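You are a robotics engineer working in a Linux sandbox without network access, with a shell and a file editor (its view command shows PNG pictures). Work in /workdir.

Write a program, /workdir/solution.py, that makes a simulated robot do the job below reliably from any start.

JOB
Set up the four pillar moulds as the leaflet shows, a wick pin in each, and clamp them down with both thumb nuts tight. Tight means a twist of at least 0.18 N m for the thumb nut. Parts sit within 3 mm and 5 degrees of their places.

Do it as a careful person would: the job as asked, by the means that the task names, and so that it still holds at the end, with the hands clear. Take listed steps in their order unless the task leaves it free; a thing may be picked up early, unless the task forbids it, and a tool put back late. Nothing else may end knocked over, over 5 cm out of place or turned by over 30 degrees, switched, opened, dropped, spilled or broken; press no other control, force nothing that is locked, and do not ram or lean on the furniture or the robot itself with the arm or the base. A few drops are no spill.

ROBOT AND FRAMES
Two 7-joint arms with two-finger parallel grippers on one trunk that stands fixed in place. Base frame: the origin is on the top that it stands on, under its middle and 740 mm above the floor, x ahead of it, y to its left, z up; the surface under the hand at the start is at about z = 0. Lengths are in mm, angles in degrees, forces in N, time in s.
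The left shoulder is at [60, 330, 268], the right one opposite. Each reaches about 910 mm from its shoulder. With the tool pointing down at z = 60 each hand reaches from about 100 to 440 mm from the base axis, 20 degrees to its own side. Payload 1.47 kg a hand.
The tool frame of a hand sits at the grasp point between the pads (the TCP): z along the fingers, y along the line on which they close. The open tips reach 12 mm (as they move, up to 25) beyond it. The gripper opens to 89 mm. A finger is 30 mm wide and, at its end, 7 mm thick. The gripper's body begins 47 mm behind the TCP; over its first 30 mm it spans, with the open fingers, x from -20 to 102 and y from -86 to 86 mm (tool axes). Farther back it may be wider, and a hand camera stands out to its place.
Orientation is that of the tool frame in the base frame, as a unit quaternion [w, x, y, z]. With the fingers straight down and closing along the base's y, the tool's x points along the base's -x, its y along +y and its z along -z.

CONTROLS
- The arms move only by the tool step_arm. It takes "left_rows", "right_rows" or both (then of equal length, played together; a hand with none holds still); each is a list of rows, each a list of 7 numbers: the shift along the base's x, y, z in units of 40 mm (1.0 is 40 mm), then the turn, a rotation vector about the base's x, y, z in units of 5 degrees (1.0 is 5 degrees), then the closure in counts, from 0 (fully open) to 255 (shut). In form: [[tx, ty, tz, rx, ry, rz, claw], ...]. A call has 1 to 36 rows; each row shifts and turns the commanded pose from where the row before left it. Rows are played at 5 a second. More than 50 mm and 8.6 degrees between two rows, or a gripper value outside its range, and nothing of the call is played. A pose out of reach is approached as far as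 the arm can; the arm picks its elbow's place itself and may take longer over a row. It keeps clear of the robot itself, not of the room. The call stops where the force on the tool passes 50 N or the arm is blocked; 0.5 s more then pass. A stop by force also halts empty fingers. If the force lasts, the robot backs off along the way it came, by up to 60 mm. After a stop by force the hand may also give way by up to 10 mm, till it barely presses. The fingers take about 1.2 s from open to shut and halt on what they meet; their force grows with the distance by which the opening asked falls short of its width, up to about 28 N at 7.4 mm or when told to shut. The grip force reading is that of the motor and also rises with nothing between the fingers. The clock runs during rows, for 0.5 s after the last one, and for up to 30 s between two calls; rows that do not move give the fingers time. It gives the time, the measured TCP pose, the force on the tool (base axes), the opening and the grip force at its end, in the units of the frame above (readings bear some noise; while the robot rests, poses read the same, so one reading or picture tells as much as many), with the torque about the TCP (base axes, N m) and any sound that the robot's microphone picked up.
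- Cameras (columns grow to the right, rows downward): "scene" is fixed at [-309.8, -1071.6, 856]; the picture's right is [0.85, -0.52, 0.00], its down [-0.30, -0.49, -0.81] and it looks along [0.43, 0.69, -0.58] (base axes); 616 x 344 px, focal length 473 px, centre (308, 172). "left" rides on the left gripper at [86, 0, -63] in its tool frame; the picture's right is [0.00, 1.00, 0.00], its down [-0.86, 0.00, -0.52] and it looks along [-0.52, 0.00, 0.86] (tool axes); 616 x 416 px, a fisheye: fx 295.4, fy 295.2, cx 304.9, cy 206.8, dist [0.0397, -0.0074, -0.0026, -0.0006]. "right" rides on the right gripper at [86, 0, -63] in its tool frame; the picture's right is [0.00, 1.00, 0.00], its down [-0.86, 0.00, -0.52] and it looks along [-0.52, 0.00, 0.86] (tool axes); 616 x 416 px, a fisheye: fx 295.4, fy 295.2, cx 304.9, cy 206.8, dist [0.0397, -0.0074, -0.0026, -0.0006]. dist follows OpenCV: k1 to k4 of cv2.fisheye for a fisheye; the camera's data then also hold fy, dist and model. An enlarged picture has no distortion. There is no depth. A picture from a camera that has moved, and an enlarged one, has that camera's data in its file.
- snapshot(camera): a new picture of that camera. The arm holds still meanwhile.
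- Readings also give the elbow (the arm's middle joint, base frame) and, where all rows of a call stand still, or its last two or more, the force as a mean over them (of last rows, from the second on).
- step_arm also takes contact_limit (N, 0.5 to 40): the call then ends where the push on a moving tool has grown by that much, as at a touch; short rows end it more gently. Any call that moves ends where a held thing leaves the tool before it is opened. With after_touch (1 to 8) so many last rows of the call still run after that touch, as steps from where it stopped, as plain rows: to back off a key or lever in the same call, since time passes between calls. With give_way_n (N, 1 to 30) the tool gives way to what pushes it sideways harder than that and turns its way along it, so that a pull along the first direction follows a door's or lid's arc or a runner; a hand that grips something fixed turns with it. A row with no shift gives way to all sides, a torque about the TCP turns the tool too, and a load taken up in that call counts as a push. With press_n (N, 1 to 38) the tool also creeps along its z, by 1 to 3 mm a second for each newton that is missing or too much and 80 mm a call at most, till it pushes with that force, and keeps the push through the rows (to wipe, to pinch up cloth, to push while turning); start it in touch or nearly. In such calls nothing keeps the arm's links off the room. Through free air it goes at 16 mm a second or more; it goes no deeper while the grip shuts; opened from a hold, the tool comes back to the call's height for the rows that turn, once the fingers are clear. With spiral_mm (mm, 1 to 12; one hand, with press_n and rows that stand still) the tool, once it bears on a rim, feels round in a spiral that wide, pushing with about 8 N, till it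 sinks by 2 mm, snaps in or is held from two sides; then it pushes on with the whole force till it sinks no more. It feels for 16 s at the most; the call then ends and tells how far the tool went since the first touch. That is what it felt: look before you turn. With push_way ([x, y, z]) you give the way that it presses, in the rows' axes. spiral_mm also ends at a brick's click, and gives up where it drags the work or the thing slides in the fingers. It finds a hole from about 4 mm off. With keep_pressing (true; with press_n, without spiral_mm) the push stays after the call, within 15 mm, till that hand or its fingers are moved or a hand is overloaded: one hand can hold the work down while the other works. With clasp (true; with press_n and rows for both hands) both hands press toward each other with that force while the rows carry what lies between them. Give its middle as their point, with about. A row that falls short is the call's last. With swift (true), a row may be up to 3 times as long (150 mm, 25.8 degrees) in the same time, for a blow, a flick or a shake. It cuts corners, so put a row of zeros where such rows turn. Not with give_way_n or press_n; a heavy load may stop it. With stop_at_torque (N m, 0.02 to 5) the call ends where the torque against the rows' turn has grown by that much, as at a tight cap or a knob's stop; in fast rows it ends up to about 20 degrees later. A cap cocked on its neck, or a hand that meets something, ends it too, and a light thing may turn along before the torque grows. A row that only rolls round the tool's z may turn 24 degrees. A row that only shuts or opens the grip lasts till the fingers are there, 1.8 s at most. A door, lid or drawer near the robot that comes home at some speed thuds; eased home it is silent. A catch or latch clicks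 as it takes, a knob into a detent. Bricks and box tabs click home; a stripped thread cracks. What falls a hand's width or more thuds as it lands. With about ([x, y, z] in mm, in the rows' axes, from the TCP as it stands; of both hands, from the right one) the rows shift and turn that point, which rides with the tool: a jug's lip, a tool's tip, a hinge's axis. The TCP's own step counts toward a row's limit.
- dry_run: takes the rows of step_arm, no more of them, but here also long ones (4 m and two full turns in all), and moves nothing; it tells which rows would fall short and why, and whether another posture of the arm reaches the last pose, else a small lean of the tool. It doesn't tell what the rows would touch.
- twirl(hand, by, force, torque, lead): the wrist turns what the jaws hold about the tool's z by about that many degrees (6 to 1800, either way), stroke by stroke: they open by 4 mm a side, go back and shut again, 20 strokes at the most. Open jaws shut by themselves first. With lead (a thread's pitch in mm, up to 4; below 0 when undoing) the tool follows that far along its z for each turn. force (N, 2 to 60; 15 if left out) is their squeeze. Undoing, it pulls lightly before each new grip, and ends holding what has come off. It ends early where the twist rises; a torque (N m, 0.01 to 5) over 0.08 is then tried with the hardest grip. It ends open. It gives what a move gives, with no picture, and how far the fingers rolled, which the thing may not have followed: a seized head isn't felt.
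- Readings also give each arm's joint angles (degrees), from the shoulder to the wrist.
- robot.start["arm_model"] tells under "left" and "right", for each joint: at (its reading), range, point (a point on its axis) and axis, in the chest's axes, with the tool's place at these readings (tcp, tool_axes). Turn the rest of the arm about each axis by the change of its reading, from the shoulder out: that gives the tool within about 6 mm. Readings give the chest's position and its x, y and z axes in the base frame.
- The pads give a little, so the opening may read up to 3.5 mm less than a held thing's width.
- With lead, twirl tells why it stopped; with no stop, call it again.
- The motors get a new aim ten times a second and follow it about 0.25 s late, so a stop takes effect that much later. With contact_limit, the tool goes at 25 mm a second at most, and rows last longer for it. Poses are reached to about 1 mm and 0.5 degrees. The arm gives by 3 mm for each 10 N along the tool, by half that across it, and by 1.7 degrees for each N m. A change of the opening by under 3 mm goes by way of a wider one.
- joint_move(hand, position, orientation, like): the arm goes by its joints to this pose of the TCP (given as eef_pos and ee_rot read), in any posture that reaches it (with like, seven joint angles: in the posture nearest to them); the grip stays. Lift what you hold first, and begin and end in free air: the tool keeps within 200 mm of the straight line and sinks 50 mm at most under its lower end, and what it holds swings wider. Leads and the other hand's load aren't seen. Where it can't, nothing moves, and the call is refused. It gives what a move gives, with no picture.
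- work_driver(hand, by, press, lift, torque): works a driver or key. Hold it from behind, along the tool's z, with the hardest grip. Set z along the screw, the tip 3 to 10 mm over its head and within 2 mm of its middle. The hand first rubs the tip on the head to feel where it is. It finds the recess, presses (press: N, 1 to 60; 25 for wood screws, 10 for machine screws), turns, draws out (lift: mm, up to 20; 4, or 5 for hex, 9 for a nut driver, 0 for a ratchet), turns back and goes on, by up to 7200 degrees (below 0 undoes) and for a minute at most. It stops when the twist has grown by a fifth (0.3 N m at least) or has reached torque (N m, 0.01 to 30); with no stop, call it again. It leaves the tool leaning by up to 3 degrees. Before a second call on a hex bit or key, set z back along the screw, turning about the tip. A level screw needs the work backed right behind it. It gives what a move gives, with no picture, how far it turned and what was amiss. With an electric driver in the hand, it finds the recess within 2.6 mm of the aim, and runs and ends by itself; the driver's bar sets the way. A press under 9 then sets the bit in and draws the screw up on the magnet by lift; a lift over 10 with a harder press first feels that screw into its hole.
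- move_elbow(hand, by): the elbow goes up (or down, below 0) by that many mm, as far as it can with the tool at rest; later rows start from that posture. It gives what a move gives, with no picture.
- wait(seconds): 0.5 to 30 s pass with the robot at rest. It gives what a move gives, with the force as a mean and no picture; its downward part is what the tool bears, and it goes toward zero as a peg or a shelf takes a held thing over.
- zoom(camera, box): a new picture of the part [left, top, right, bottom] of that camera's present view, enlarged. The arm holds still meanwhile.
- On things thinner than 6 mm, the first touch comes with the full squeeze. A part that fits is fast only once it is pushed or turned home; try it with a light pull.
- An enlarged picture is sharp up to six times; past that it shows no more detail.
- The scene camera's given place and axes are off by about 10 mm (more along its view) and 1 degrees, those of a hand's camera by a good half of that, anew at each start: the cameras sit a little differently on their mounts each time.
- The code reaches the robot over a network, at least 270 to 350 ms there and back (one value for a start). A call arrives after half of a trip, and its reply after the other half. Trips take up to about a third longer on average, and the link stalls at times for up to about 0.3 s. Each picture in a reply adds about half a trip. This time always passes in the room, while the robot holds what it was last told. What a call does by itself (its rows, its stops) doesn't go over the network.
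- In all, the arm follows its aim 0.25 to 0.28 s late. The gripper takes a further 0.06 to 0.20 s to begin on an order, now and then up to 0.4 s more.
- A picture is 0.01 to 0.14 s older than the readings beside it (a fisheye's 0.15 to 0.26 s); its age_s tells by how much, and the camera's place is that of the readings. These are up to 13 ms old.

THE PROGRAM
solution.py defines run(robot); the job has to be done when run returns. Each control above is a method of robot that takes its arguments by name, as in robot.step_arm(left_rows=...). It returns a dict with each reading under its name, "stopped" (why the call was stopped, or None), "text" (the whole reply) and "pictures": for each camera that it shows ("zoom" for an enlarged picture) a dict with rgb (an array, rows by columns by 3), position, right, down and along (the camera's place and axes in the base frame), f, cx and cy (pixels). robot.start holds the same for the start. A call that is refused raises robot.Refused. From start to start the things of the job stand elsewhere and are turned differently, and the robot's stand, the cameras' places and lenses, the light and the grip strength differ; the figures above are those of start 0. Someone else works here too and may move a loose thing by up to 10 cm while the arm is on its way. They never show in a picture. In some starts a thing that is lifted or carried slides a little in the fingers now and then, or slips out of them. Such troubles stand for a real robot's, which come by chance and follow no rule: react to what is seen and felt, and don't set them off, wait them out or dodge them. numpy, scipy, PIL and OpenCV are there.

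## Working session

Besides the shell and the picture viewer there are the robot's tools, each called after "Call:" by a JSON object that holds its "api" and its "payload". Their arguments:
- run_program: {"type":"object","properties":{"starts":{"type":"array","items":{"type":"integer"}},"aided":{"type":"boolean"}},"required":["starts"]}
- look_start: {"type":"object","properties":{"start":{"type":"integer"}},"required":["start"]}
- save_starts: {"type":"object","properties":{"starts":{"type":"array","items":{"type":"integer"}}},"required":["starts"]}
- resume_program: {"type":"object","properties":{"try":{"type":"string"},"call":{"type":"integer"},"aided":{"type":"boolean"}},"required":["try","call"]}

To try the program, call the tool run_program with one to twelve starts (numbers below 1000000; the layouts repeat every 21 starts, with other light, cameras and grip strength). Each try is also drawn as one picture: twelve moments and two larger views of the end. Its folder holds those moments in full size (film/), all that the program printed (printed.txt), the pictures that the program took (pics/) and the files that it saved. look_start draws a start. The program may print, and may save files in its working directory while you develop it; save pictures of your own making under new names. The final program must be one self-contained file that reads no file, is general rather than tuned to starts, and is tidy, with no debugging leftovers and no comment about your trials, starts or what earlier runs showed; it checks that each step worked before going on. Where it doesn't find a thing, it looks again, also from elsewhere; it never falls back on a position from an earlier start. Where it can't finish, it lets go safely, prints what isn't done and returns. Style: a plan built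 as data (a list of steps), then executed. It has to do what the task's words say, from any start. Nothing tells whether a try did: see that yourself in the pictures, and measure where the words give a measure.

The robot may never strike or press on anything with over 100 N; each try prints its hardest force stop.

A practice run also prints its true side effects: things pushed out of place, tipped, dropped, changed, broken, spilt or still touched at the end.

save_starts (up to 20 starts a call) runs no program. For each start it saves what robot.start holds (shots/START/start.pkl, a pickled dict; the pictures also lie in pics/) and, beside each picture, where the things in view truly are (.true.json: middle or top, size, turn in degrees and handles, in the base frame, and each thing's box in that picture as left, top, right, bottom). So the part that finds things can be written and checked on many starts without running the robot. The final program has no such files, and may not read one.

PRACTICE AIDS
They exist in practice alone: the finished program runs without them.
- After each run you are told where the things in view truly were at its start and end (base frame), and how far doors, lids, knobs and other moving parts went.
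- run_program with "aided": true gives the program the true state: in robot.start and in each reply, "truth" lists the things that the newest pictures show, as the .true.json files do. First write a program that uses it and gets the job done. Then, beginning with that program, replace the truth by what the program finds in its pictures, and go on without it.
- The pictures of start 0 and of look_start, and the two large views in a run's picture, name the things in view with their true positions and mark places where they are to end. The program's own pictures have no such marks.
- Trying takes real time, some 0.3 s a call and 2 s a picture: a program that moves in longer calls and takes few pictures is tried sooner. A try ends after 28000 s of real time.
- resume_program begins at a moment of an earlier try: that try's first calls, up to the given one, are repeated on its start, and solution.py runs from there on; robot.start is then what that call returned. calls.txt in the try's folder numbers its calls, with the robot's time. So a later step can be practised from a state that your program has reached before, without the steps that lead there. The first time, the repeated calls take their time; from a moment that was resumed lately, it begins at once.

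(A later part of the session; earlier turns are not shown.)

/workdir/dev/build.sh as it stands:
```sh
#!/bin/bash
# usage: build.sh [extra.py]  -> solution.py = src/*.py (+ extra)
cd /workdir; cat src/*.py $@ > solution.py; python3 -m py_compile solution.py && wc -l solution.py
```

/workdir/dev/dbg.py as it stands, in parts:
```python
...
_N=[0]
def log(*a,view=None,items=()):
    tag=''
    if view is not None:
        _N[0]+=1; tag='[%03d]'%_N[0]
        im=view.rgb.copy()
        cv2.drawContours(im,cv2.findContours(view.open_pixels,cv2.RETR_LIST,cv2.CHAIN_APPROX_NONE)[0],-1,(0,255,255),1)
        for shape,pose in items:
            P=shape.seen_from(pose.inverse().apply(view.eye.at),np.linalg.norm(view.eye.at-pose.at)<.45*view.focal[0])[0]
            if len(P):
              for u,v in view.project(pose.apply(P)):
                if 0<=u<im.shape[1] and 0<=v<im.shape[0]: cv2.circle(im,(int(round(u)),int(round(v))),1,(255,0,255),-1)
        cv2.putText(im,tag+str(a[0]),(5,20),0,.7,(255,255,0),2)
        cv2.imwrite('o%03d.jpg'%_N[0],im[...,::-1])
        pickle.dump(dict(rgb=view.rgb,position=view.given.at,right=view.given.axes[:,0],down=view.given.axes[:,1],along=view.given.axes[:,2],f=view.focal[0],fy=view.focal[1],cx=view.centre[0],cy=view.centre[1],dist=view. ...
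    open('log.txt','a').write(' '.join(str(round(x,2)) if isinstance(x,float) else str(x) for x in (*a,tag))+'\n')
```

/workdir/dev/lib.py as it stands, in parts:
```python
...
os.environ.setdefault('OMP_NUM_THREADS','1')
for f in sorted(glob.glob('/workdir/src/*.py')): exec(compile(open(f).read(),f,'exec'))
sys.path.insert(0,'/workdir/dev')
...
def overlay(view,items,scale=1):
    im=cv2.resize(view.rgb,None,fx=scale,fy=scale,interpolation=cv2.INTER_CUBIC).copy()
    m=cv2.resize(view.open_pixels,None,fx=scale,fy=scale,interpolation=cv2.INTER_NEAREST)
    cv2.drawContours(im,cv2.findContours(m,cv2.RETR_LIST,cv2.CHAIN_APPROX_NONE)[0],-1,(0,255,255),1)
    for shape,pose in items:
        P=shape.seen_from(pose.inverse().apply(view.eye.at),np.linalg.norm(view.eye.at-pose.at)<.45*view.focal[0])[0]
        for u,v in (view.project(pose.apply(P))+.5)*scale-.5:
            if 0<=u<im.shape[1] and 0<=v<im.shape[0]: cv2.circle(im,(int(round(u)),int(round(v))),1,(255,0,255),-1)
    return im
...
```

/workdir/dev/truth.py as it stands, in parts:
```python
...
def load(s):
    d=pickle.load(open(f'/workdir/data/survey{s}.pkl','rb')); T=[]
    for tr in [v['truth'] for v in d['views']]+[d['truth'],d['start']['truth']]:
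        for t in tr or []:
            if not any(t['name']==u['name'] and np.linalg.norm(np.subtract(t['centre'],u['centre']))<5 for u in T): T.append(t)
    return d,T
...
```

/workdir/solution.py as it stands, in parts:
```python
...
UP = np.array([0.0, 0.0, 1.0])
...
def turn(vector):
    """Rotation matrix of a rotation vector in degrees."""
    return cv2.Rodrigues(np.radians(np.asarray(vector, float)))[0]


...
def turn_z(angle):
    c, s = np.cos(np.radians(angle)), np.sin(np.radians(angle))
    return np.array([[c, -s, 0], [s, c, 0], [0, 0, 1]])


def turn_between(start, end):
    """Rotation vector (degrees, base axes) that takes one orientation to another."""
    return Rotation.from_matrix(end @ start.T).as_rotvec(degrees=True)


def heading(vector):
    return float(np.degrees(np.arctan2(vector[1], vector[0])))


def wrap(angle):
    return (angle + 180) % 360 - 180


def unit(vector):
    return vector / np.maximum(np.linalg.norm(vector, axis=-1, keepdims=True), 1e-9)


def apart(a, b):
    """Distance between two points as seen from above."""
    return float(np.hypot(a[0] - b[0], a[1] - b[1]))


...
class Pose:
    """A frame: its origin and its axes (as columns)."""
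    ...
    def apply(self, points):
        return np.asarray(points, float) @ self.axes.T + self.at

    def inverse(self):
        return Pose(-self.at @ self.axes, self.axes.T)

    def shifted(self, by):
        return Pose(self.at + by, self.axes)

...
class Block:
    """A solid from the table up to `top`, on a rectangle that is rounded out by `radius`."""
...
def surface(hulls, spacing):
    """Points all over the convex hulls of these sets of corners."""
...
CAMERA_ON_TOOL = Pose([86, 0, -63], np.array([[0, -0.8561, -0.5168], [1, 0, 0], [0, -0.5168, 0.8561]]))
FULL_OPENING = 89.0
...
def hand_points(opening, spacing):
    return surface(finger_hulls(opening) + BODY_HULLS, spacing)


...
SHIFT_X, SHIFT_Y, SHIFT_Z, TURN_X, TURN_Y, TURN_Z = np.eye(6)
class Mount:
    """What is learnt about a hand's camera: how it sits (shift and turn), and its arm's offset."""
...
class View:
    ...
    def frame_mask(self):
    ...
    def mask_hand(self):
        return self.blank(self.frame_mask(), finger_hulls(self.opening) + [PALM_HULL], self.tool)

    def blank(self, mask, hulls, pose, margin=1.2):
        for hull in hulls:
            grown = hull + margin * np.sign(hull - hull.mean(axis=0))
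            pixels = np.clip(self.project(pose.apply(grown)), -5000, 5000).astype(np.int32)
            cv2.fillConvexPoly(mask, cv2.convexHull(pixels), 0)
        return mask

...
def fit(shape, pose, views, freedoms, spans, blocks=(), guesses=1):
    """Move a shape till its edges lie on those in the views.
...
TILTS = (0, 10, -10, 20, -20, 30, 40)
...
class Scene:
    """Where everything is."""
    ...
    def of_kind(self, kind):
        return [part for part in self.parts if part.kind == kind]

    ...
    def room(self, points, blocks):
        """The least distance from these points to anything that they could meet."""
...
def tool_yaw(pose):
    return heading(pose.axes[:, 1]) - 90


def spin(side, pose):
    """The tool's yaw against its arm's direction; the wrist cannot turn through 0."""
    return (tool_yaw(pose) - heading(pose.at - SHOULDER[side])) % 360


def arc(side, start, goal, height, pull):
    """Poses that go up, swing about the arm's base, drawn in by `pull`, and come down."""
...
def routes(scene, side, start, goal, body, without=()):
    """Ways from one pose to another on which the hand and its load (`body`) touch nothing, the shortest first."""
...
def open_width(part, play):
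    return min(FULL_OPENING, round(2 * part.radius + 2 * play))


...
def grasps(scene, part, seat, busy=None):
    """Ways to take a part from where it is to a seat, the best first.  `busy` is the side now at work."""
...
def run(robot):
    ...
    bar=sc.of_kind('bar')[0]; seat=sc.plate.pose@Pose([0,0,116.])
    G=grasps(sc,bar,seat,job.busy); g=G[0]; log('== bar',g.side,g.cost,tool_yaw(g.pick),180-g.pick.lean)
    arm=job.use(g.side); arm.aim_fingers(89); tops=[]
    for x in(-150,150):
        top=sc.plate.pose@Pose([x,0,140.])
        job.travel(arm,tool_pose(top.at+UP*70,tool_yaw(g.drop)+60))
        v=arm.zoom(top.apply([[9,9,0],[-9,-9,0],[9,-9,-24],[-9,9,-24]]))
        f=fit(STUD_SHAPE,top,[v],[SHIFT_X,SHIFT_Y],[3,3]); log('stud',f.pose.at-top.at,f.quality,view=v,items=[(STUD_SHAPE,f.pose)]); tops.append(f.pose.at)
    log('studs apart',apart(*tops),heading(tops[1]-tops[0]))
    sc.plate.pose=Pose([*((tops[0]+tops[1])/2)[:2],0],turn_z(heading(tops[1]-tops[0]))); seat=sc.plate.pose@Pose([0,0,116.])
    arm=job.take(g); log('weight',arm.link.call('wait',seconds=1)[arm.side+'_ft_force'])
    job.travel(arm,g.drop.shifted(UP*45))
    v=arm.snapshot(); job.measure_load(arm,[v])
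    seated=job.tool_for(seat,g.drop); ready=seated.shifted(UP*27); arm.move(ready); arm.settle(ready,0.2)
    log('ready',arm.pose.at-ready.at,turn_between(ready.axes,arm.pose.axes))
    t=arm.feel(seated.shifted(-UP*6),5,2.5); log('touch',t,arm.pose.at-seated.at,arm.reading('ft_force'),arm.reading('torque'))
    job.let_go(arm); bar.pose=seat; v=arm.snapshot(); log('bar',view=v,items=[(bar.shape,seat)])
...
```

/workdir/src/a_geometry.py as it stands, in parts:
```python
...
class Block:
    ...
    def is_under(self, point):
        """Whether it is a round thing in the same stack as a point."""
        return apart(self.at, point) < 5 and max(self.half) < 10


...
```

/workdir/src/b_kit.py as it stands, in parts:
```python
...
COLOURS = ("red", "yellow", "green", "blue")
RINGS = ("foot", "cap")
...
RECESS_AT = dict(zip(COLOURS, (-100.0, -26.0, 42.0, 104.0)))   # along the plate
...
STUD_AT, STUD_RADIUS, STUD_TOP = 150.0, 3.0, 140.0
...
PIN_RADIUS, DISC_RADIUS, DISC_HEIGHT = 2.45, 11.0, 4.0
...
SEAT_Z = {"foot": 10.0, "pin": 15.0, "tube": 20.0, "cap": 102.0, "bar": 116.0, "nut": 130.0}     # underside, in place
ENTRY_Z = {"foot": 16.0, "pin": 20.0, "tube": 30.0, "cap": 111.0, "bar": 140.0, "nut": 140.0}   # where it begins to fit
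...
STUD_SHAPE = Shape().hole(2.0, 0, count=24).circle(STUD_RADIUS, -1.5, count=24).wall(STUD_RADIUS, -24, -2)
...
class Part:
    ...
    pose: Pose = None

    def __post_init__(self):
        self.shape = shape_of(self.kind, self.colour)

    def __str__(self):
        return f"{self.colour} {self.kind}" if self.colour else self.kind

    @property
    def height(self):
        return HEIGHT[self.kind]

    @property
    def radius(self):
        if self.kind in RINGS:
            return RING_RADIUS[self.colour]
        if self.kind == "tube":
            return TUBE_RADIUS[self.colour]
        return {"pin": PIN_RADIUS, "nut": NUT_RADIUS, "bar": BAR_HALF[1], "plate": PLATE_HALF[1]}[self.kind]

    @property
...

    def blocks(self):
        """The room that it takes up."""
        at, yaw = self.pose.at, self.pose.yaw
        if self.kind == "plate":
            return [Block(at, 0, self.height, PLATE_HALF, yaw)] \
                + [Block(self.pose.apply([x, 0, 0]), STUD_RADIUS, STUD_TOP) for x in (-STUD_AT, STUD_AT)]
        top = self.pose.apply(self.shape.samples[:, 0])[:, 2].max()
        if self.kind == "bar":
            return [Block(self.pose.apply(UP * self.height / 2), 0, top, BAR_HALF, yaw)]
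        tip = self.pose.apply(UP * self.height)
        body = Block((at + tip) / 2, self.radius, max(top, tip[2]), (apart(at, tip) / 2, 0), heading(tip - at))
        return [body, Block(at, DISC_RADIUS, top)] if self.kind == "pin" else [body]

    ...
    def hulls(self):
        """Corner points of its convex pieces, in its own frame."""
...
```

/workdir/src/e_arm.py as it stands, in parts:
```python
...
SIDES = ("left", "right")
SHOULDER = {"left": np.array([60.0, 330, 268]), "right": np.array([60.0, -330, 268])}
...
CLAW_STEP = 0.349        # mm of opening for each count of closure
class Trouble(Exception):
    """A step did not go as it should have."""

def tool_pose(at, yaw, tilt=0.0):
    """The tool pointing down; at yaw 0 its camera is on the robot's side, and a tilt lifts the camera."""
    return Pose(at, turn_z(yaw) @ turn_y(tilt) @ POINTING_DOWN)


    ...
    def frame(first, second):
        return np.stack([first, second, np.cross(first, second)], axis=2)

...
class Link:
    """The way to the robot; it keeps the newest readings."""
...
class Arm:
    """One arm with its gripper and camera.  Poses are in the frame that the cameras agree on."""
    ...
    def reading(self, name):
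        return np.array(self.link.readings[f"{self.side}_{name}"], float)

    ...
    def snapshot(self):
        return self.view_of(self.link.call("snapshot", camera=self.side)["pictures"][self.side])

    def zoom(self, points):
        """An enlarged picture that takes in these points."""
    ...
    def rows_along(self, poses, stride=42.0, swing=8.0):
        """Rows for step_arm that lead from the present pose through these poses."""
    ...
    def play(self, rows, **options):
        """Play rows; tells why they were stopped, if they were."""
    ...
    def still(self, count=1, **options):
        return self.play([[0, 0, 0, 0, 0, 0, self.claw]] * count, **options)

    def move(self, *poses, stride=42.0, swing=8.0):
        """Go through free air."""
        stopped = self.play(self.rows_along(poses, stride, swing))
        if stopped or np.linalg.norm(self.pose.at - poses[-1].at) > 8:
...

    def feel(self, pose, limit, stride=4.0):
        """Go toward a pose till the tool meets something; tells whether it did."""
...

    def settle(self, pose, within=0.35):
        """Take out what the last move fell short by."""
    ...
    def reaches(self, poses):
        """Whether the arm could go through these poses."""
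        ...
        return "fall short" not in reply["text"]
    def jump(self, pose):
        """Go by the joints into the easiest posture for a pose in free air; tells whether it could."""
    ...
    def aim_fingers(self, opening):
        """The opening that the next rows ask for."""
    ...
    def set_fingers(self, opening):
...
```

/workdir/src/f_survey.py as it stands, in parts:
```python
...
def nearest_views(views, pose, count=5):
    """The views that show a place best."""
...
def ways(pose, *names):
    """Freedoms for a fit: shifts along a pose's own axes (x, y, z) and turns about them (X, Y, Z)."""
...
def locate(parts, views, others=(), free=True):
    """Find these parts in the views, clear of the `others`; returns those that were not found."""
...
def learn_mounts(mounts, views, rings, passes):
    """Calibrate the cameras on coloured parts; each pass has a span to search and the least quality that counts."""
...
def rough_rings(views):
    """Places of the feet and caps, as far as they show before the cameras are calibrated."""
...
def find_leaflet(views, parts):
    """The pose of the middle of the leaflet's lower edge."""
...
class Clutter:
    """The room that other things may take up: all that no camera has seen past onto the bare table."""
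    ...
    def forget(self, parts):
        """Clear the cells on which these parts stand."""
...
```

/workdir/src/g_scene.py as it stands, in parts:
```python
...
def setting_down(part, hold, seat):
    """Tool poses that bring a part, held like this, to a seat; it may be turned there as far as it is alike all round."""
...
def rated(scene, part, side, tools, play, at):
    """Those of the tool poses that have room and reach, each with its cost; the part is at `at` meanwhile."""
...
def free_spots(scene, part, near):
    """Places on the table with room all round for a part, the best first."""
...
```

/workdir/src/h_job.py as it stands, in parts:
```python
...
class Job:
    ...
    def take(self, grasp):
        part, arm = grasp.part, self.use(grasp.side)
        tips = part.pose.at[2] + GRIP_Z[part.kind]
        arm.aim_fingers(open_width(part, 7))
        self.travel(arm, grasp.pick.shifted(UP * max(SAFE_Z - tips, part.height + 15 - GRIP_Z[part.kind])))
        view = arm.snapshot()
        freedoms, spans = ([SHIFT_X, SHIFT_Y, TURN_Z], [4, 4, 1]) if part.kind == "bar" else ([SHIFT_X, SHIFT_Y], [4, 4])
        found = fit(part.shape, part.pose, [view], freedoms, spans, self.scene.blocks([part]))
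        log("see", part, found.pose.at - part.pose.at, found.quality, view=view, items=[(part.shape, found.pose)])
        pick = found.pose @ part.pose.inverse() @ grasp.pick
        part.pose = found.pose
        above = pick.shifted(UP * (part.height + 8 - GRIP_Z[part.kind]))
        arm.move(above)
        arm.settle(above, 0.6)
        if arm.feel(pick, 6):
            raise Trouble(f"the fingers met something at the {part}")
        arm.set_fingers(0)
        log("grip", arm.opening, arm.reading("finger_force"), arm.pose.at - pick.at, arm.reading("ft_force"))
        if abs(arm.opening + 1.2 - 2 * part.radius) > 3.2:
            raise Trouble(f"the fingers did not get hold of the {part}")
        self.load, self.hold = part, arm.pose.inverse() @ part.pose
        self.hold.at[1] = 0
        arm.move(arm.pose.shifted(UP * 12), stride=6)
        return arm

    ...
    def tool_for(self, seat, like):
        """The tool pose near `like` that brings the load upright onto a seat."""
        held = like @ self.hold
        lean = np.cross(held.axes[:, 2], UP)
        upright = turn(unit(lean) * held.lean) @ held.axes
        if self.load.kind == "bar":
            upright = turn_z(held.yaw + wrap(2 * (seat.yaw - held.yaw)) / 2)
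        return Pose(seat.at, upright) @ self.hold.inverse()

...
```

```bash
cd /workdir; rm src/h_job.py; cat > src/h_hands.py <<'E'
# --------------------------------------------------- carrying and setting down

MIRROR = {"left": 1, "right": -1}
SAFE_Z = 118.0       # finger tips at this height pass over every loose part
FLAT = [SHIFT_X, SHIFT_Y]


class Astray(Trouble):
    """A part is not where it was thought to be."""

    def __init__(self, part):
        super().__init__(f"the {part} is not where it was")
        self.part = part


def outline(part, pose):
    return pose.apply(np.concatenate(part.hulls()))


def rest_pose(side):
    return tool_pose([200, 700 * MIRROR[side], 380], -110 * MIRROR[side])


class Hands:
    """Both arms, one at work and the other out of the way, and what the working one holds."""

    def __init__(self, robot, scene):
        self.link, self.scene = Link(robot), scene
        self.arms = {side: Arm(self.link, side) for side in SIDES}
        self.arm = None
        self.load = self.hold = None       # the part in the hand, and its pose in the tool frame

    def unfold(self):
        """Bring both arms from wherever they are to their rest poses."""
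        for arm in self.arms.values():
            arm.move(Pose([*arm.pose.at[:2], max(arm.pose.at[2], 360)], arm.pose.axes))
        waiting = [side for side in SIDES[::-1] if not self.arms[side].jump(rest_pose(side))]
        if not all(self.arms[side].jump(rest_pose(side)) for side in waiting):
            raise Trouble("the arms found no way to their rest poses")

    def park(self):
        if self.arm and not self.try_travel(rest_pose(self.arm.side)):
            self.rise(380)
            if not self.arm.jump(rest_pose(self.arm.side)):
                raise Trouble(f"the {self.arm.side} arm found no way aside")
        self.arm = None

    def use(self, side):
        if self.arm is not self.arms[side]:
            self.park()
        self.arm = self.arms[side]

    def rise(self, height):
        """Go straight up."""
        pose = self.arm.pose
        if pose.at[2] < height:
            self.arm.play(self.arm.rows_along([pose.shifted(UP * min(20, height - pose.at[2]))], 10))
            self.arm.play(self.arm.rows_along([Pose([*pose.at[:2], height], pose.axes)]))

    def body(self):
        """Points all over the hand and its load, in the tool frame."""
        points = hand_points(round(max(self.arm.opening, FULL_OPENING - CLAW_STEP * self.arm.claw)), 10)
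        return np.vstack([points, self.hold.apply(surface(self.load.hulls(), 8))]) if self.load else points

    def route(self, goal, onward=()):
        """A clear way to a pose from which the arm can go on through the `onward` poses, or None."""
        arm = self.arm
        for _, poses in zip(range(3), routes(self.scene, arm.side, arm.pose, goal, self.body(), [self.load])):
            if arm.reaches([*poses[::1 + len(poses) // 12], *poses[-2:], *onward]):
                return poses
        return None

    def try_travel(self, goal, onward=()):
        poses = self.route(goal, onward)
        if poses:
            self.arm.move(*poses)
        return bool(poses)

    def travel(self, goal):
        if not self.try_travel(goal):
            raise Trouble(f"the {self.arm.side} arm found no route")

    def look_at(self, points, yaws, height=75.0):
        """An enlarged picture of these points from above, with the first of the tool yaws that will do; or None."""
        self.arm.aim_fingers(FULL_OPENING)
        middle = [*(points.min(axis=0) + points.max(axis=0))[:2] / 2, max(points[:, 2].max() + height, 175)]
        for yaw in yaws:
            goal = tool_pose(middle + turn_z(yaw) @ [15, 0, 0], yaw)
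            if 8 < spin(self.arm.side, goal) < 352 and self.scene.room(goal.apply(self.body()), self.scene.blocks()) > 10 \
                    and self.try_travel(goal):
                return self.arm.zoom(points)
        return None

    def sight(self, part, pick):
        """Find a part under the hand anew; gives the view and the pose for the grip, moved along with the part."""
        view = self.arm.snapshot()
        freedoms, spans = (FLAT, [5, 5]) if part.upright and part.kind != "bar" else ([*FLAT, TURN_Z], [4, 4, 1])
        found = fit(part.shape, part.pose, [view], freedoms, spans, self.scene.blocks([part]))
        log("see", part, found.pose.at - part.pose.at, found.quality, view=view, items=[(part.shape, found.pose)])
        if found.quality < 0.5:
            raise Astray(part)
        pick, part.pose = found.pose @ part.pose.inverse() @ pick, found.pose
        return view, pick

    def approach(self, options):
        """Go over the part by the first of the grasps that the arm can carry through, and give that one."""
        first = options[0].side
        for grasp in [*[option for option in options if option.side == first][:5], *options[:12]]:
            self.use(grasp.side)
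            self.arm.aim_fingers(open_width(grasp.part, 7))
            lowest = grasp.pick.apply(self.body())[:, 2].min()
            onward = [grasp.pick]
            if grasp.drop:
                onward += [*arc(grasp.side, grasp.pick, grasp.drop, 230, 0)[::6], grasp.drop.shifted(UP * 90), grasp.drop]
            if self.try_travel(grasp.pick.shifted(UP * (max(SAFE_Z, grasp.part.top + 10) - lowest)), onward):
                log("==", grasp.part, grasp.side, grasp.cost, tool_yaw(grasp.pick), 180 - grasp.pick.lean, self.link.readings["time"])
                return grasp
        return None

    def take(self, grasp, review):
        """Take a part from the pose over it; `review` is shown the picture of its surroundings."""
        part, arm = grasp.part, self.arm
        view, pick = self.sight(part, grasp.pick)
        review(view, part)
        over = UP * (part.top + 8 - pick.apply(self.body())[:, 2].min())
        if arm.pose.at[2] > (pick.at + over)[2] + 30:
            arm.move(pick.shifted(over))
            _, pick = self.sight(part, pick)
        arm.settle(pick.shifted(over), 0.7)
        if arm.feel(pick, 6):
            raise Trouble(f"the fingers met something at the {part}")
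        arm.set_fingers(0)
        log("grip", arm.opening, arm.reading("finger_force"), arm.pose.at - pick.at, arm.reading("ft_force"))
        if abs(arm.opening + 1.2 - part.width) > 3.2:
            raise Astray(part)
        self.load, self.hold = part, arm.pose.inverse() @ part.pose
        self.hold.at[1] -= self.hold.apply(UP * part.height / 2)[1]
        arm.move(arm.pose.shifted(UP * 12), stride=6)

    @property
    def load_pose(self):
        return self.arm.pose @ self.hold

    def holds_on(self):
        return self.arm.opening > self.load.width - 4

    def measure_load(self, view):
        """Find how the part sits in the fingers now, as it may have slid; it is then blanked from the view."""
        part, tool = self.load, view.tool
        if not self.holds_on():
            raise Astray(part)
        view.open_pixels = view.frame_mask()
        pads, across = tool.apply(UP * 12), tool.axes[:, 1]
        fits = []
        for slide, rock in ((0, 0), (7, 0), (14, 0), (21, 0), (0, 8), (0, -8), (8, 8), (8, -8)):
            if fits and (fits[0].quality > 0.8 or slide + abs(rock) > part.height * 0.8 + 4):
                continue
            pose = Pose(pads - UP * slide, turn(across * rock)) @ (tool @ self.hold).shifted(-pads)
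            freedoms = [ways(tool, "z")[0], [*np.cross(np.radians(across), pose.at - pads), *across], *ways(tool, "y", "x")]
            count = 3 if part.kind in ("pin", "bar") else 4          # their place along the pads does not show
            fits.append(fit(part.shape, pose, [view], freedoms[:count], [5, 5, 0, 3][:count], guesses=3))
        found = max(fits, key=lambda found: found.quality - 0.003 * np.linalg.norm(found.pose.at - fits[0].pose.at))
        hold = tool.inverse() @ found.pose
        log("hold", hold.at - self.hold.at, turn_between(self.hold.axes, hold.axes), found.quality, len(fits), view=view, items=[(part.shape, found.pose)])
        self.hold = hold
        view.open_pixels = view.blank(view.mask_hand(), part.hulls(), found.pose)
        return found.quality

    def see_load(self, beyond):
        """An enlarged picture of the load and of the points `beyond` it, with the load measured in it."""
        points = np.vstack([outline(self.load, self.load_pose), beyond])
        view = self.arm.snapshot() if self.load.kind == "bar" else self.arm.zoom(np.vstack([points, points - UP * 12]))
        if self.measure_load(view) < 0.5:
            raise Trouble(f"the {self.load} does not sit well in the fingers")
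        return view

    def tool_for(self, seat, like):
        """The tool pose near `like` that brings the load upright onto a seat."""
        held = like @ self.hold
        axes = turn(unit(np.cross(held.axes[:, 2], UP)) * held.lean) @ held.axes
        if self.load.kind == "bar":
            axes = turn_z(held.yaw + wrap(2 * (seat.yaw - held.yaw)) / 2)
        return Pose(seat.at, axes) @ self.hold.inverse()

    def let_go(self):
        part, arm = self.load, self.arm
        part.pose = self.load_pose
        self.load = None
        arm.set_fingers(open_width(part, 5))
        clear = part.top + 6 - arm.pose.apply(self.body())[:, 2].min()
        arm.play(arm.rows_along([arm.pose.shifted(UP * clear)], 12) + [[0, 0, 0.6, 0, 0, 0, arm.claw]])

    def put_aside(self):
        """Stand the load on a free spot of the table."""
        part, side = self.load, self.arm.side
        upright = self.tool_for(Pose(0 * UP), self.arm.pose) @ self.hold
        for spot in free_spots(self.scene, part, self.scene.plate.pose.at)[:40:4]:
            options = rated(self.scene, part, side, setting_down(part, self.hold, Pose(spot, upright.axes)), 5, spot)
            for drop, _ in sorted(options, key=lambda option: option[1])[:9:4]:
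                if self.try_travel(drop.shifted(UP * 110), [drop]):
                    return self.lower_onto(Pose(spot, (drop @ self.hold).axes), drop)
        raise Trouble(f"there is no place to put the {part} down")

    def lower_onto(self, spot, drop):
        self.see_load(np.zeros((0, 3)))
        down = self.tool_for(spot, drop)
        self.arm.move(down.shifted(UP * 16), stride=25)
        self.arm.settle(down.shifted(UP * 16), 0.8)
        self.arm.feel(down.shifted(-UP * 5), 4, 2.5)
        part = self.load
        self.let_go()
        part.pose = Pose([*part.pose.at[:2], 0], spot.axes)


E
cat > src/i_survey.py <<'E'
# ---------------------------------------------------------------- the survey

STATIONS = [(330, 520, 200), (130, 560, 130), (450, 430, 60), (590, 400, 180), (330, 250, 180), (170, 100, 170),
            (350, 0, 90), (430, 130, 20)]        # x, y and tool yaw of the left camera; the right one's are mirrored
STATION_Z, STATION_TILT = 410.0, 20.0


def station_pose(side, station, twist):
    x, y, yaw = station
    tool = tool_pose(np.zeros(3), (yaw + twist) * MIRROR[side], STATION_TILT)
    return tool.shifted([x, y * MIRROR[side], STATION_Z] - tool.apply(CAMERA_ON_TOOL.at))


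def station_views(hands, twist=0, near=None, count=2 * len(STATIONS)):
    """Pictures from over the table: from all stations, or from those nearest to a point."""
    poses = [(side, station_pose(side, station, twist)) for side in SIDES[::-1] for station in STATIONS]
    if near is not None:
        reach = sorted(apart(pose.at, near) for _, pose in poses)[count - 1]
        poses = [(side, pose) for side, pose in poses if apart(pose.at, near) <= reach]
    views = []
    for side, pose in sorted(poses, key=lambda item: hands.arms[item[0]] is not hands.arm):
        hands.use(side)
        hands.arm.aim_fingers(FULL_OPENING)
        if hands.try_travel(pose):
            views.append(hands.arm.snapshot())
            log("station", side, view=views[-1])
    return views


def close_views(hands, side):
    """Enlarged pictures of one coloured part from all round, to calibrate a camera on."""
    hands.use(side)
    rings = [part for part in hands.scene.parts if part.kind in RINGS]
    views = []
    for ring in sorted(rings, key=lambda ring: apart(ring.pose.at, (270, 30 * MIRROR[side])))[:3]:
        direction = heading(ring.pose.at - SHOULDER[side])
        points = ring.pose.apply(np.concatenate(ring.hulls()) * 1.3)
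        for angle in (30, 130, 230, 330):
            view = hands.look_at(points, [direction + angle], 160)
            if view and fit(ring.shape, ring.pose, [view], FLAT, [5, 5]).quality > 0.5:
                views.append(view)
                log("close", side, view=view, items=[(ring.shape, ring.pose)])
        if len(views) >= 3:
            break
    return views


def survey(hands):
    """Calibrate the cameras and find the kit, the leaflet and whatever else takes up room."""
    scene, mounts = hands.scene, [arm.mount for arm in hands.arms.values()]
    hands.unfold()
    views = station_views(hands)
    rings = rough_rings(views)
    learn_mounts(mounts, views, rings, ((16, 0.3), (6, 0.5), (3, 0.7)))
    groups = [[Part(kind, colour) for kind in RINGS for colour in COLOURS], [Part("plate")],
              [Part("tube", colour) for colour in COLOURS], [Part("bar")], [Part("pin") for _ in range(4)],
              [Part("nut") for _ in range(2)]]
    parts = []
    for twist in (35, -35, None):
        for index, group in enumerate(groups):
            groups[index] = locate(group, views, parts)
            parts += [part for part in group if part not in groups[index]]
        missing = [str(part) for group in groups for part in group]
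        if not missing:
            break
        if twist is None:
            raise Stuck(f"not found: {', '.join(missing)}")
        views += station_views(hands, twist)
    scene.parts, scene.leaflet = parts, find_leaflet(views, parts).pose
    log("leaflet", scene.leaflet.at, scene.leaflet.yaw)
    scene.clutter = Clutter(views, parts, scene.leaflet)
    for side in sorted(SIDES, key=lambda side: side != hands.arm.side):
        views += close_views(hands, side)
    learn_mounts(mounts, views, [part for part in parts if part.kind in RINGS], ((5, 0.6), (1.5, 0.7)))
    log("mounts", *[mount.error for mount in mounts])


E
cat > src/j_job.py <<'E'
# ----------------------------------------------------------------- the steps

SUPPORT = {"pin": "foot", "tube": "foot", "cap": "tube"}
SEATED = 1.4         # a part that is no higher than this over its seat is home


class Job:
    """The state of the work, and the actions that the plan's steps name."""

    def __init__(self, robot):
        self.scene = Scene()
        self.hands = Hands(robot, self.scene)
        self.filled = {}         # the part in each place, by its kind and that place
        self.vouched = []        # parts that were found again where a review had doubted them
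        self.decoys = []         # places where something only looked like a part from afar

    def seat(self, kind, place):
        along = 0 if kind == "bar" else place if kind == "nut" else RECESS_AT[place]
        return self.scene.plate.pose @ Pose([along, 0, SEAT_Z[kind]])

    def loose(self):
        return [part for part in self.scene.parts if part not in self.filled.values() and part is not self.hands.load]

    def exposed(self):
        """The parts that no other covers."""
        stacks = {place: part for (_, place), part in self.filled.items()}
        return self.loose() + list(stacks.values())

    def move_plate(self, pose):
        change = pose @ self.scene.plate.pose.inverse()
        for part in [self.scene.plate, *self.filled.values()]:
            part.pose = change @ part.pose

    def presence(self, part, views, span=3):
        """How well a part shows where it is thought to be; 1 if these views do not show that place."""
        freedoms = [*FLAT, TURN_Z] if part.kind in ("plate", "bar") or not part.upright else FLAT
        found = fit(part.shape, part.pose, nearest_views(views, part.pose, 3), freedoms, [span, span, 1][:len(freedoms)],
                    self.scene.blocks([part]))
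        return found.quality if found.scans and max(scan.share for scan in found.scans) > 0.5 else 1.0

    def review(self, view, target):
        """Make sure that the parts round one that is about to be taken have not been moved."""
        for part in self.loose():
            if part is not target and part not in self.vouched and apart(part.pose.at, target.pose.at) < 180:
                quality = self.presence(part, [view])
                log("review", part, quality, quiet=quality > 0.5, view=view if quality < 0.5 else None, items=[(part.shape, part.pose)])
                if quality < 0.25:
                    raise Astray(part)

    def look_again(self, lost):
        """Find a part that has gone astray, and any other that is no longer in its place."""
        hands, plate, views, was = self.hands, self.scene.plate, [], lost.pose
        for twist, count in ((0, 4), (35, 16), (-35, 16)):
            views += station_views(hands, twist, was.at, count)
            if self.presence(plate, views) < 0.45 or lost is plate:
                found = Part("plate")
                if not locate([found], views):
                    self.move_plate(found.pose)
            strays = [part for part in self.exposed() if part is not plate and (part is lost or self.presence(part, views) < 0.35)]
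            before = {part: part.pose for part in strays}
            free = np.all([np.ones(MAP.shape[:2], bool)] + [np.linalg.norm(MAP - at, axis=2) > 25 for at in self.decoys], axis=0)
            missing = locate(strays, views, [part for part in self.scene.parts if part not in strays], free)
            log("again", lost, [str(part) for part in strays], [str(part) for part in missing])
            for part in strays:
                if apart(part.pose.at, before[part].at) > 6:
                    self.filled = {key: value for key, value in self.filled.items() if value is not part}
            self.scene.clutter.forget(strays)
            if not any(part in self.loose() for part in missing):
                break
        else:
            raise Stuck(f"the {missing[0]} is nowhere to be seen")
        if apart(lost.pose.at, was.at) < 6:
            if lost in self.vouched:
                self.decoys.append(was.at * [1, 1, 0])
            self.vouched.append(lost)

    def recover(self, trouble):
        """Get the hand free and the picture of the scene right after something went wrong."""
        hands = self.hands
        lost = trouble.part if isinstance(trouble, Astray) else None
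        if hands.load and not hands.holds_on():
            lost, hands.load.pose = hands.load, hands.load_pose
            hands.load = None
        elif hands.load is None and hands.arm.claw > 250:
            hands.arm.set_fingers(open_width(lost, 7) if lost else FULL_OPENING)
        hands.rise(190 if hands.load is None else 250)
        if hands.load:
            hands.put_aside()
        if lost:
            self.look_again(lost)

    # -- fetching

    def fetch(self, kind, colour, seat):
        """Take a loose part of this kind, by a grasp that also suits its seat; gives the tool pose there."""
        hands = self.hands
        parts = [part for part in self.loose() if part.kind == kind and part.colour in (None, colour)]
        busy = hands.arm and hands.arm.side
        if kind == "bar":
            self.study_bar(parts[0])
        for _ in range(2):
            tilts = (0,) if kind == "nut" else [tilt for tilt in TILTS if abs(tilt) <= 20]
            options = [grasps(self.scene, part, seat, tilts, busy) for part in parts if part.upright]
            options = min(filter(None, options), key=lambda options: options[0].cost, default=None)
            grasp = options and options[0].cost < 45 and hands.approach(options)
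            if grasp:
                hands.take(grasp, self.review)
                return grasp.drop
            self.shift(parts)
        raise Trouble(f"no grasp brings the {parts[0]} to its place")

    def shift(self, parts):
        """Stand one of these parts on a free spot, where it is easier to take."""
        hands = self.hands
        options = [grasps(self.scene, part, None, TILTS, hands.arm and hands.arm.side) for part in parts]
        for choice in sorted(filter(None, options), key=lambda options: options[0].cost):
            grasp = hands.approach(choice)
            if grasp:
                hands.take(grasp, self.review)
                return hands.put_aside()
        raise Trouble(f"the fingers cannot get at the {parts[0]}")

    def study_bar(self, bar):
        """Look closely at both ends of the bar, to tell just how it lies."""
        hands, views = self.hands, []
        middle = bar.pose.apply(UP * bar.height / 2)
        hands.use("left" if middle[1] > 0 else "right")
        for end in (-1, 1):
            points = outline(bar, bar.pose)[np.concatenate(bar.hulls())[:, 0] * end > 70]
            yaws = sorted((bar.pose.yaw + angle for angle in (50, 130, 230, 310, 90, 270)), key=lambda yaw: abs(wrap(yaw + 40 * end)))
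            views.append(hands.look_at(np.vstack([points + 10, points - 10]), yaws, 140))
        views = [view for view in views if view]
        level = Pose(middle, turn_z(bar.pose.yaw))
        fits = [fit(bar.shape, level @ Pose(UP * rise, turn([roll, pitch, 0])) @ Pose(-7 * UP), views, ways(level, *"xyzZYX"),
                    [5, 4, 4, 0, 0, 0], self.scene.blocks([bar]))
                for roll in (0, 90) for rise, pitch in ((7 - middle[2], 0), (21 - middle[2], 0), (15 - middle[2], 3), (15 - middle[2], -3))]
        found = max(fits, key=lambda found: found.quality)
        for view in views:
            log("study", found.pose.at, found.pose.yaw, found.pose.lean, [round(f.quality, 2) for f in fits], view=view, items=[(bar.shape, found.pose)])
        if found.quality < 0.45:
            raise Astray(bar)
        bar.pose = found.pose

    def study_studs(self):
        """Look closely at the tops of both studs, and take the plate's place from them."""
        hands, tops = self.hands, []
        hands.use("left" if self.scene.of_kind("bar")[0].pose.at[1] > 0 else "right")
        for along in (-STUD_AT, STUD_AT):
            top = self.scene.plate.pose @ Pose([along, 0, STUD_TOP])
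            points = top.apply([[10, 10, 0], [-10, -10, 0], [10, -10, -24], [-10, 10, -24]])
            view = hands.look_at(points, tool_yaw(hands.arm.pose) + np.array([0, 45, -45, 90, -90, 180]), 60)
            found = fit(STUD_SHAPE, top, [view] if view else [], FLAT, [4, 4])
            log("stud", found.pose.at - top.at, found.quality, view=view, items=[(STUD_SHAPE, found.pose)])
            if found.quality < 0.45:
                raise Astray(self.scene.plate)
            tops.append(found.pose.at)
        log("studs apart", apart(*tops))
        self.move_plate(Pose((tops[0] + tops[1]) / 2 * [1, 1, 0], turn_z(heading(tops[1] - tops[0]))))

    # -- setting in

    def find_seat(self, view, kind, place):
        """The seat's pose, as a picture from over it shows what the part goes into."""
        seat, plate = self.seat(kind, place), self.scene.plate
        if kind == "bar":
            return seat
        support = self.filled.get((SUPPORT.get(kind), place), plate)
        shape, pose = (STUD_SHAPE, seat.shifted(UP * (STUD_TOP - seat.at[2]))) if kind == "nut" else (support.shape, support.pose)
        blocks = [block for block in self.scene.blocks([self.hands.load, support]) if not block.is_under(seat.at)]
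        found = fit(shape, pose, [view], FLAT, [3, 3], blocks)
        log("seat", found.pose.at - pose.at, found.quality, found.points, view=view, items=[(shape, found.pose)])
        if found.quality < 0.45:
            raise Astray(support)
        if support is plate:
            self.move_plate(plate.pose.shifted(found.pose.at - pose.at))
            return self.seat(kind, place)
        support.pose = found.pose
        return Pose([*support.pose.at[:2], seat.at[2]], seat.axes)

    def bring(self, kind, place, drop):
        """Carry the load over its seat and let it down till it touches; gives the seat."""
        hands, arm, seat = self.hands, self.hands.arm, self.seat(kind, place)
        entry = ENTRY_Z[kind] - SEAT_Z[kind]
        stack = max([ENTRY_Z[kind]] + [block.top for block in self.scene.blocks([hands.load]) if block.is_under(seat.at)])
        hover = hands.tool_for(seat, drop).shifted(UP * (stack + 30 - seat.at[2]))
        if apart(arm.pose.at, hover.at) < 12:
            arm.move(arm.pose.shifted(UP * (hover.at[2] - arm.pose.at[2])), hover, stride=15)
        else:
            hands.travel(hover)
        seat = self.find_seat(hands.see_load(outline(hands.load, seat.shifted(UP * entry))), kind, place)
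        seated = hands.tool_for(seat, drop)
        if not rated(self.scene, hands.load, arm.side, [seated.shifted(UP)], 3, seat.at):
            raise Trouble(f"the {hands.load} has slid too far in the fingers")
        ready = seated.shifted(UP * (entry + 4))
        arm.move(Pose([*ready.at[:2], arm.pose.at[2] - 3], ready.axes), ready, stride=25)
        arm.settle(ready)
        log("ready", arm.pose.at - ready.at, turn_between(ready.axes, arm.pose.axes))
        arm.feel(seated.shifted(-UP * 6), 5, 2.5)
        log("touch", arm.pose.at - seated.at, arm.reading("ft_force"))
        return seat

    def push_home(self, seat, search):
        """Tell whether the load is on its seat, after a light push and, if allowed, a search by touch."""
        hands, arm, kind = self.hands, self.hands.arm, self.hands.load.kind

        def gap():
            return hands.load_pose.at[2] - seat.at[2]

        if gap() > SEATED:
            arm.still(4, press_n=8, push_way=[0, 0, -1])
            log("press", gap(), arm.reading("ft_force"))
        if gap() > SEATED:
            hands.see_load(np.zeros((0, 3)))
        if gap() > ENTRY_Z[kind] - SEAT_Z[kind] - 1.5 and search:
            arm.still(2, press_n=10, spiral_mm=3, push_way=[0, 0, -1])
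            log("spiral", gap(), arm.reading("ft_force"), self.hands.link.readings["text"][-70:])
        if not hands.holds_on():
            raise Astray(hands.load)
        return -3 < gap() <= SEATED

    def confirm(self, part, seat):
        """See that a part which was let go stands on its seat."""
        hands, points = self.hands, outline(part, seat)
        for angle in (None, 70, -140):
            if part.kind == "bar":
                view = hands.look_at(points[::1], [seat.yaw + 90, seat.yaw - 90], 110 + (angle or 0) / 3) and hands.arm.snapshot()
            else:
                view = hands.arm.zoom(points) if angle is None else hands.look_at(points, [tool_yaw(hands.arm.pose) + angle])
            blocks = [block for block in self.scene.blocks([part]) if not block.is_under(seat.at)]
            found = fit(part.shape, part.pose, [view] if view else [], [*FLAT, SHIFT_Z, TURN_X, TURN_Y], [2, 2, 3, 0, 0], blocks, 4)
            log("check", found.pose.at - seat.at, found.pose.lean, found.quality, view=view, items=[(part.shape, found.pose)])
            if found.quality > 0.55 and np.linalg.norm((found.pose.at - seat.at) * [1, 1, 0.8]) < 3 and found.pose.lean < 4:
                part.pose = seat
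                return
        if found.quality < 0.7:
            raise Astray(part)
        part.pose = found.pose
        raise Trouble(f"the {part} is not on its seat")

    def set_in(self, kind, place):
        """Put a part of this kind in its place."""
        if kind == "bar":
            self.study_studs()
        drop = self.fetch(kind, place, self.seat(kind, place))
        part = self.hands.load
        for attempt in range(4):
            seat = self.bring(kind, place, drop)
            if self.push_home(seat, attempt > 0):
                self.hands.let_go()
                self.confirm(part, Pose(seat.at, turn_z(part.pose.yaw)))
                self.filled[kind, place] = part
                return
        raise Trouble(f"the {part} would not go in")

    def screw_on(self, kind, place):
        drop = self.fetch(kind, place, self.seat(kind, place))
        self.bring(kind, place, drop)
        log("nut", self.hands.hold.at)
        raise Stuck("experiment")


E
cat > src/k_plan.py <<'E'
# ------------------------------------------------------------------ the plan

@dataclass(frozen=True)
class Step:
    action: object       # the method of Job that does it
    kind: str
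    place: object = None

    def __str__(self):
        where = f" at the {self.place} mould" if self.place in COLOURS else ""
        return f"{self.action.__name__.replace('_', ' ')} the {self.kind}{where}"


PLAN = [*(Step(Job.set_in, kind, colour) for kind in ("foot", "pin", "tube", "cap") for colour in COLOURS),
        Step(Job.set_in, "bar"),
        Step(Job.screw_on, "nut", -STUD_AT), Step(Job.screw_on, "nut", STUD_AT)]
ATTEMPTS = 6


def remaining(job):
    return [step for step in PLAN if (step.kind, step.place) not in job.filled]


def work(job):
    """Do the first open step till none is left; a mishap may open an earlier one again."""
    failures = dict.fromkeys(PLAN, 0)
    trouble = None
    while remaining(job):
        step = remaining(job)[0]
        try:
            if trouble:
                job.recover(trouble)
                trouble = None
            else:
                log("STEP", step, job=job)
                step.action(job, step.kind, step.place)
                job.vouched.clear()
        except Trouble as new:
            print(f"{step}: {new}")
            log("TROUBLE", new)
            trouble = new
            failures[step] += 1
            if failures[step] >= ATTEMPTS:
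                raise Stuck(f"could not {step}") from new


def run(robot):
    job = Job(robot)
    try:
        survey(job.hands)
        work(job)
        job.hands.park()
        print("The moulds are set up and clamped.")
    except (Stuck, Trouble, robot.Refused) as reason:
        print(f"Stopped: {reason}. Not done: {'; '.join(map(str, remaining(job)))}.")
E
python3 - <<'E'
s=open('/workdir/src/e_arm.py').read()
s=s.replace('''def tool_pose(''','''class Stuck(Exception):
    """The job cannot go on."""


def tool_pose(''',1)
open('/workdir/src/e_arm.py','w').write(s)
s=open('/workdir/src/b_kit.py').read()
s=s.replace('''    def blocks(self):''','''    @property
    def top(self):
        return max(self.pose.apply(hull)[:, 2].max() for hull in self.hulls())

    def blocks(self):''')
s=s.replace('''        top = self.pose.apply(self.shape.samples[:, 0])[:, 2].max()
''','''        top = self.top
''').replace("max(top, tip[2]), (apart","top, (apart")
s=s.replace("Block(at, DISC_RADIUS, top)] if","Block(at, DISC_RADIUS, at[2] + (DISC_HEIGHT if self.upright else DISC_RADIUS))] if")
open('/workdir/src/b_kit.py','w').write(s)
s=open('/workdir/dev/dbg.py').read()
s=s.replace("def log(*a,view=None,items=()):\n    tag=''","""_C=[0]; _call=Link.call
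def _counted(self,control,**k):
    _C[0]+=1; return _call(self,control,**k)
Link.call=_counted
def _P(p): return (p.at,p.axes)
def dump_state(job):
    h=job.hands; sc=job.scene
    pickle.dump(dict(parts=[(p.kind,p.colour,_P(p.pose)) for p in sc.parts],leaflet=_P(sc.leaflet),solid=np.packbits(sc.clutter.solid),shape=sc.clutter.solid.shape,
        filled={k:sc.parts.index(p) for k,p in job.filled.items()},side=h.arm and h.arm.side,
        arms={s:(a.mount.error,np.mean(a.biases,axis=0),a.claw,{k:v for k,v in a.lens.items() if k!='rgb'}) for s,a in h.arms.items()}),open('s%04d.pkl'%_C[0],'wb'))
def log(*a,view=None,items=(),quiet=False,job=None):
    if quiet: return
    tag=''
    if job: dump_state(job); tag='call %d t=%d'%(_C[0],job.hands.link.readings['time'])""")
s=s.replace("for shape,pose in items:","for shape,pose in items:")
open('/workdir/dev/dbg.py','w').write(s)
s=open('/workdir/dev/lib.py').read()
s=s.replace("for f in sorted(","def log(*a,**k): pass\nfor f in sorted(",1)
open('/workdir/dev/lib.py','w').write(s)
E
cat > dev/resume.py <<'E'
# resume.py RUN CALL [extra.py]: build solution.py that goes on from a saved state
import sys,base64,zlib,subprocess
run,call=sys.argv[1],int(sys.argv[2])
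blob=base64.b64encode(zlib.compress(open(f'/workdir/runs/{run}/s{call:04d}.pkl','rb').read())).decode()
open('/tmp/res.py','w').write(f'''
import base64,zlib
_S=pickle.loads(zlib.decompress(base64.b64decode("{blob}")))
_C[0]={call}
def _arm_init(self,link,side):
    self.link,self.side,self.mount=link,side,Mount()
    self.mount.error,b,self.claw,lens=_S['arms'][side]; self.biases=[b]*20; self.lens=dict(lens,rgb=np.zeros((416,616,3),np.uint8))
Arm.__init__=_arm_init
_job_init=Job.__init__
def _init(job,robot):
    _job_init(job,robot); sc=job.scene; h=job.hands
    if 'left_eef_pos' not in h.link.readings: h.link.call('wait',seconds=0.5)
    sc.parts=[Part(k,c,Pose(*p)) for k,c,p in _S['parts']]; sc.leaflet=Pose(*_S['leaflet'])
    c=sc.clutter=Clutter.__new__(Clutter); c.map=MAP[::2,::2]; c.solid=np.unpackbits(_S['solid'])[:np.prod(_S['shape'])].reshape(_S['shape'])>0; c.forget([])
    job.filled={{k:sc.parts[i] for k,i in _S['filled'].items()}}; h.arm=h.arms.get(_S['side'])
Job.__init__=_init
def survey(hands): pass
''')
subprocess.run(['/workdir/dev/build.sh','dev/dbg.py','/tmp/res.py',*sys.argv[3:]])
E
dev/build.sh dev/dbg.py; python3 -m pyflakes solution.py 2>/dev/null | head
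```

```text
1834 solution.py
```

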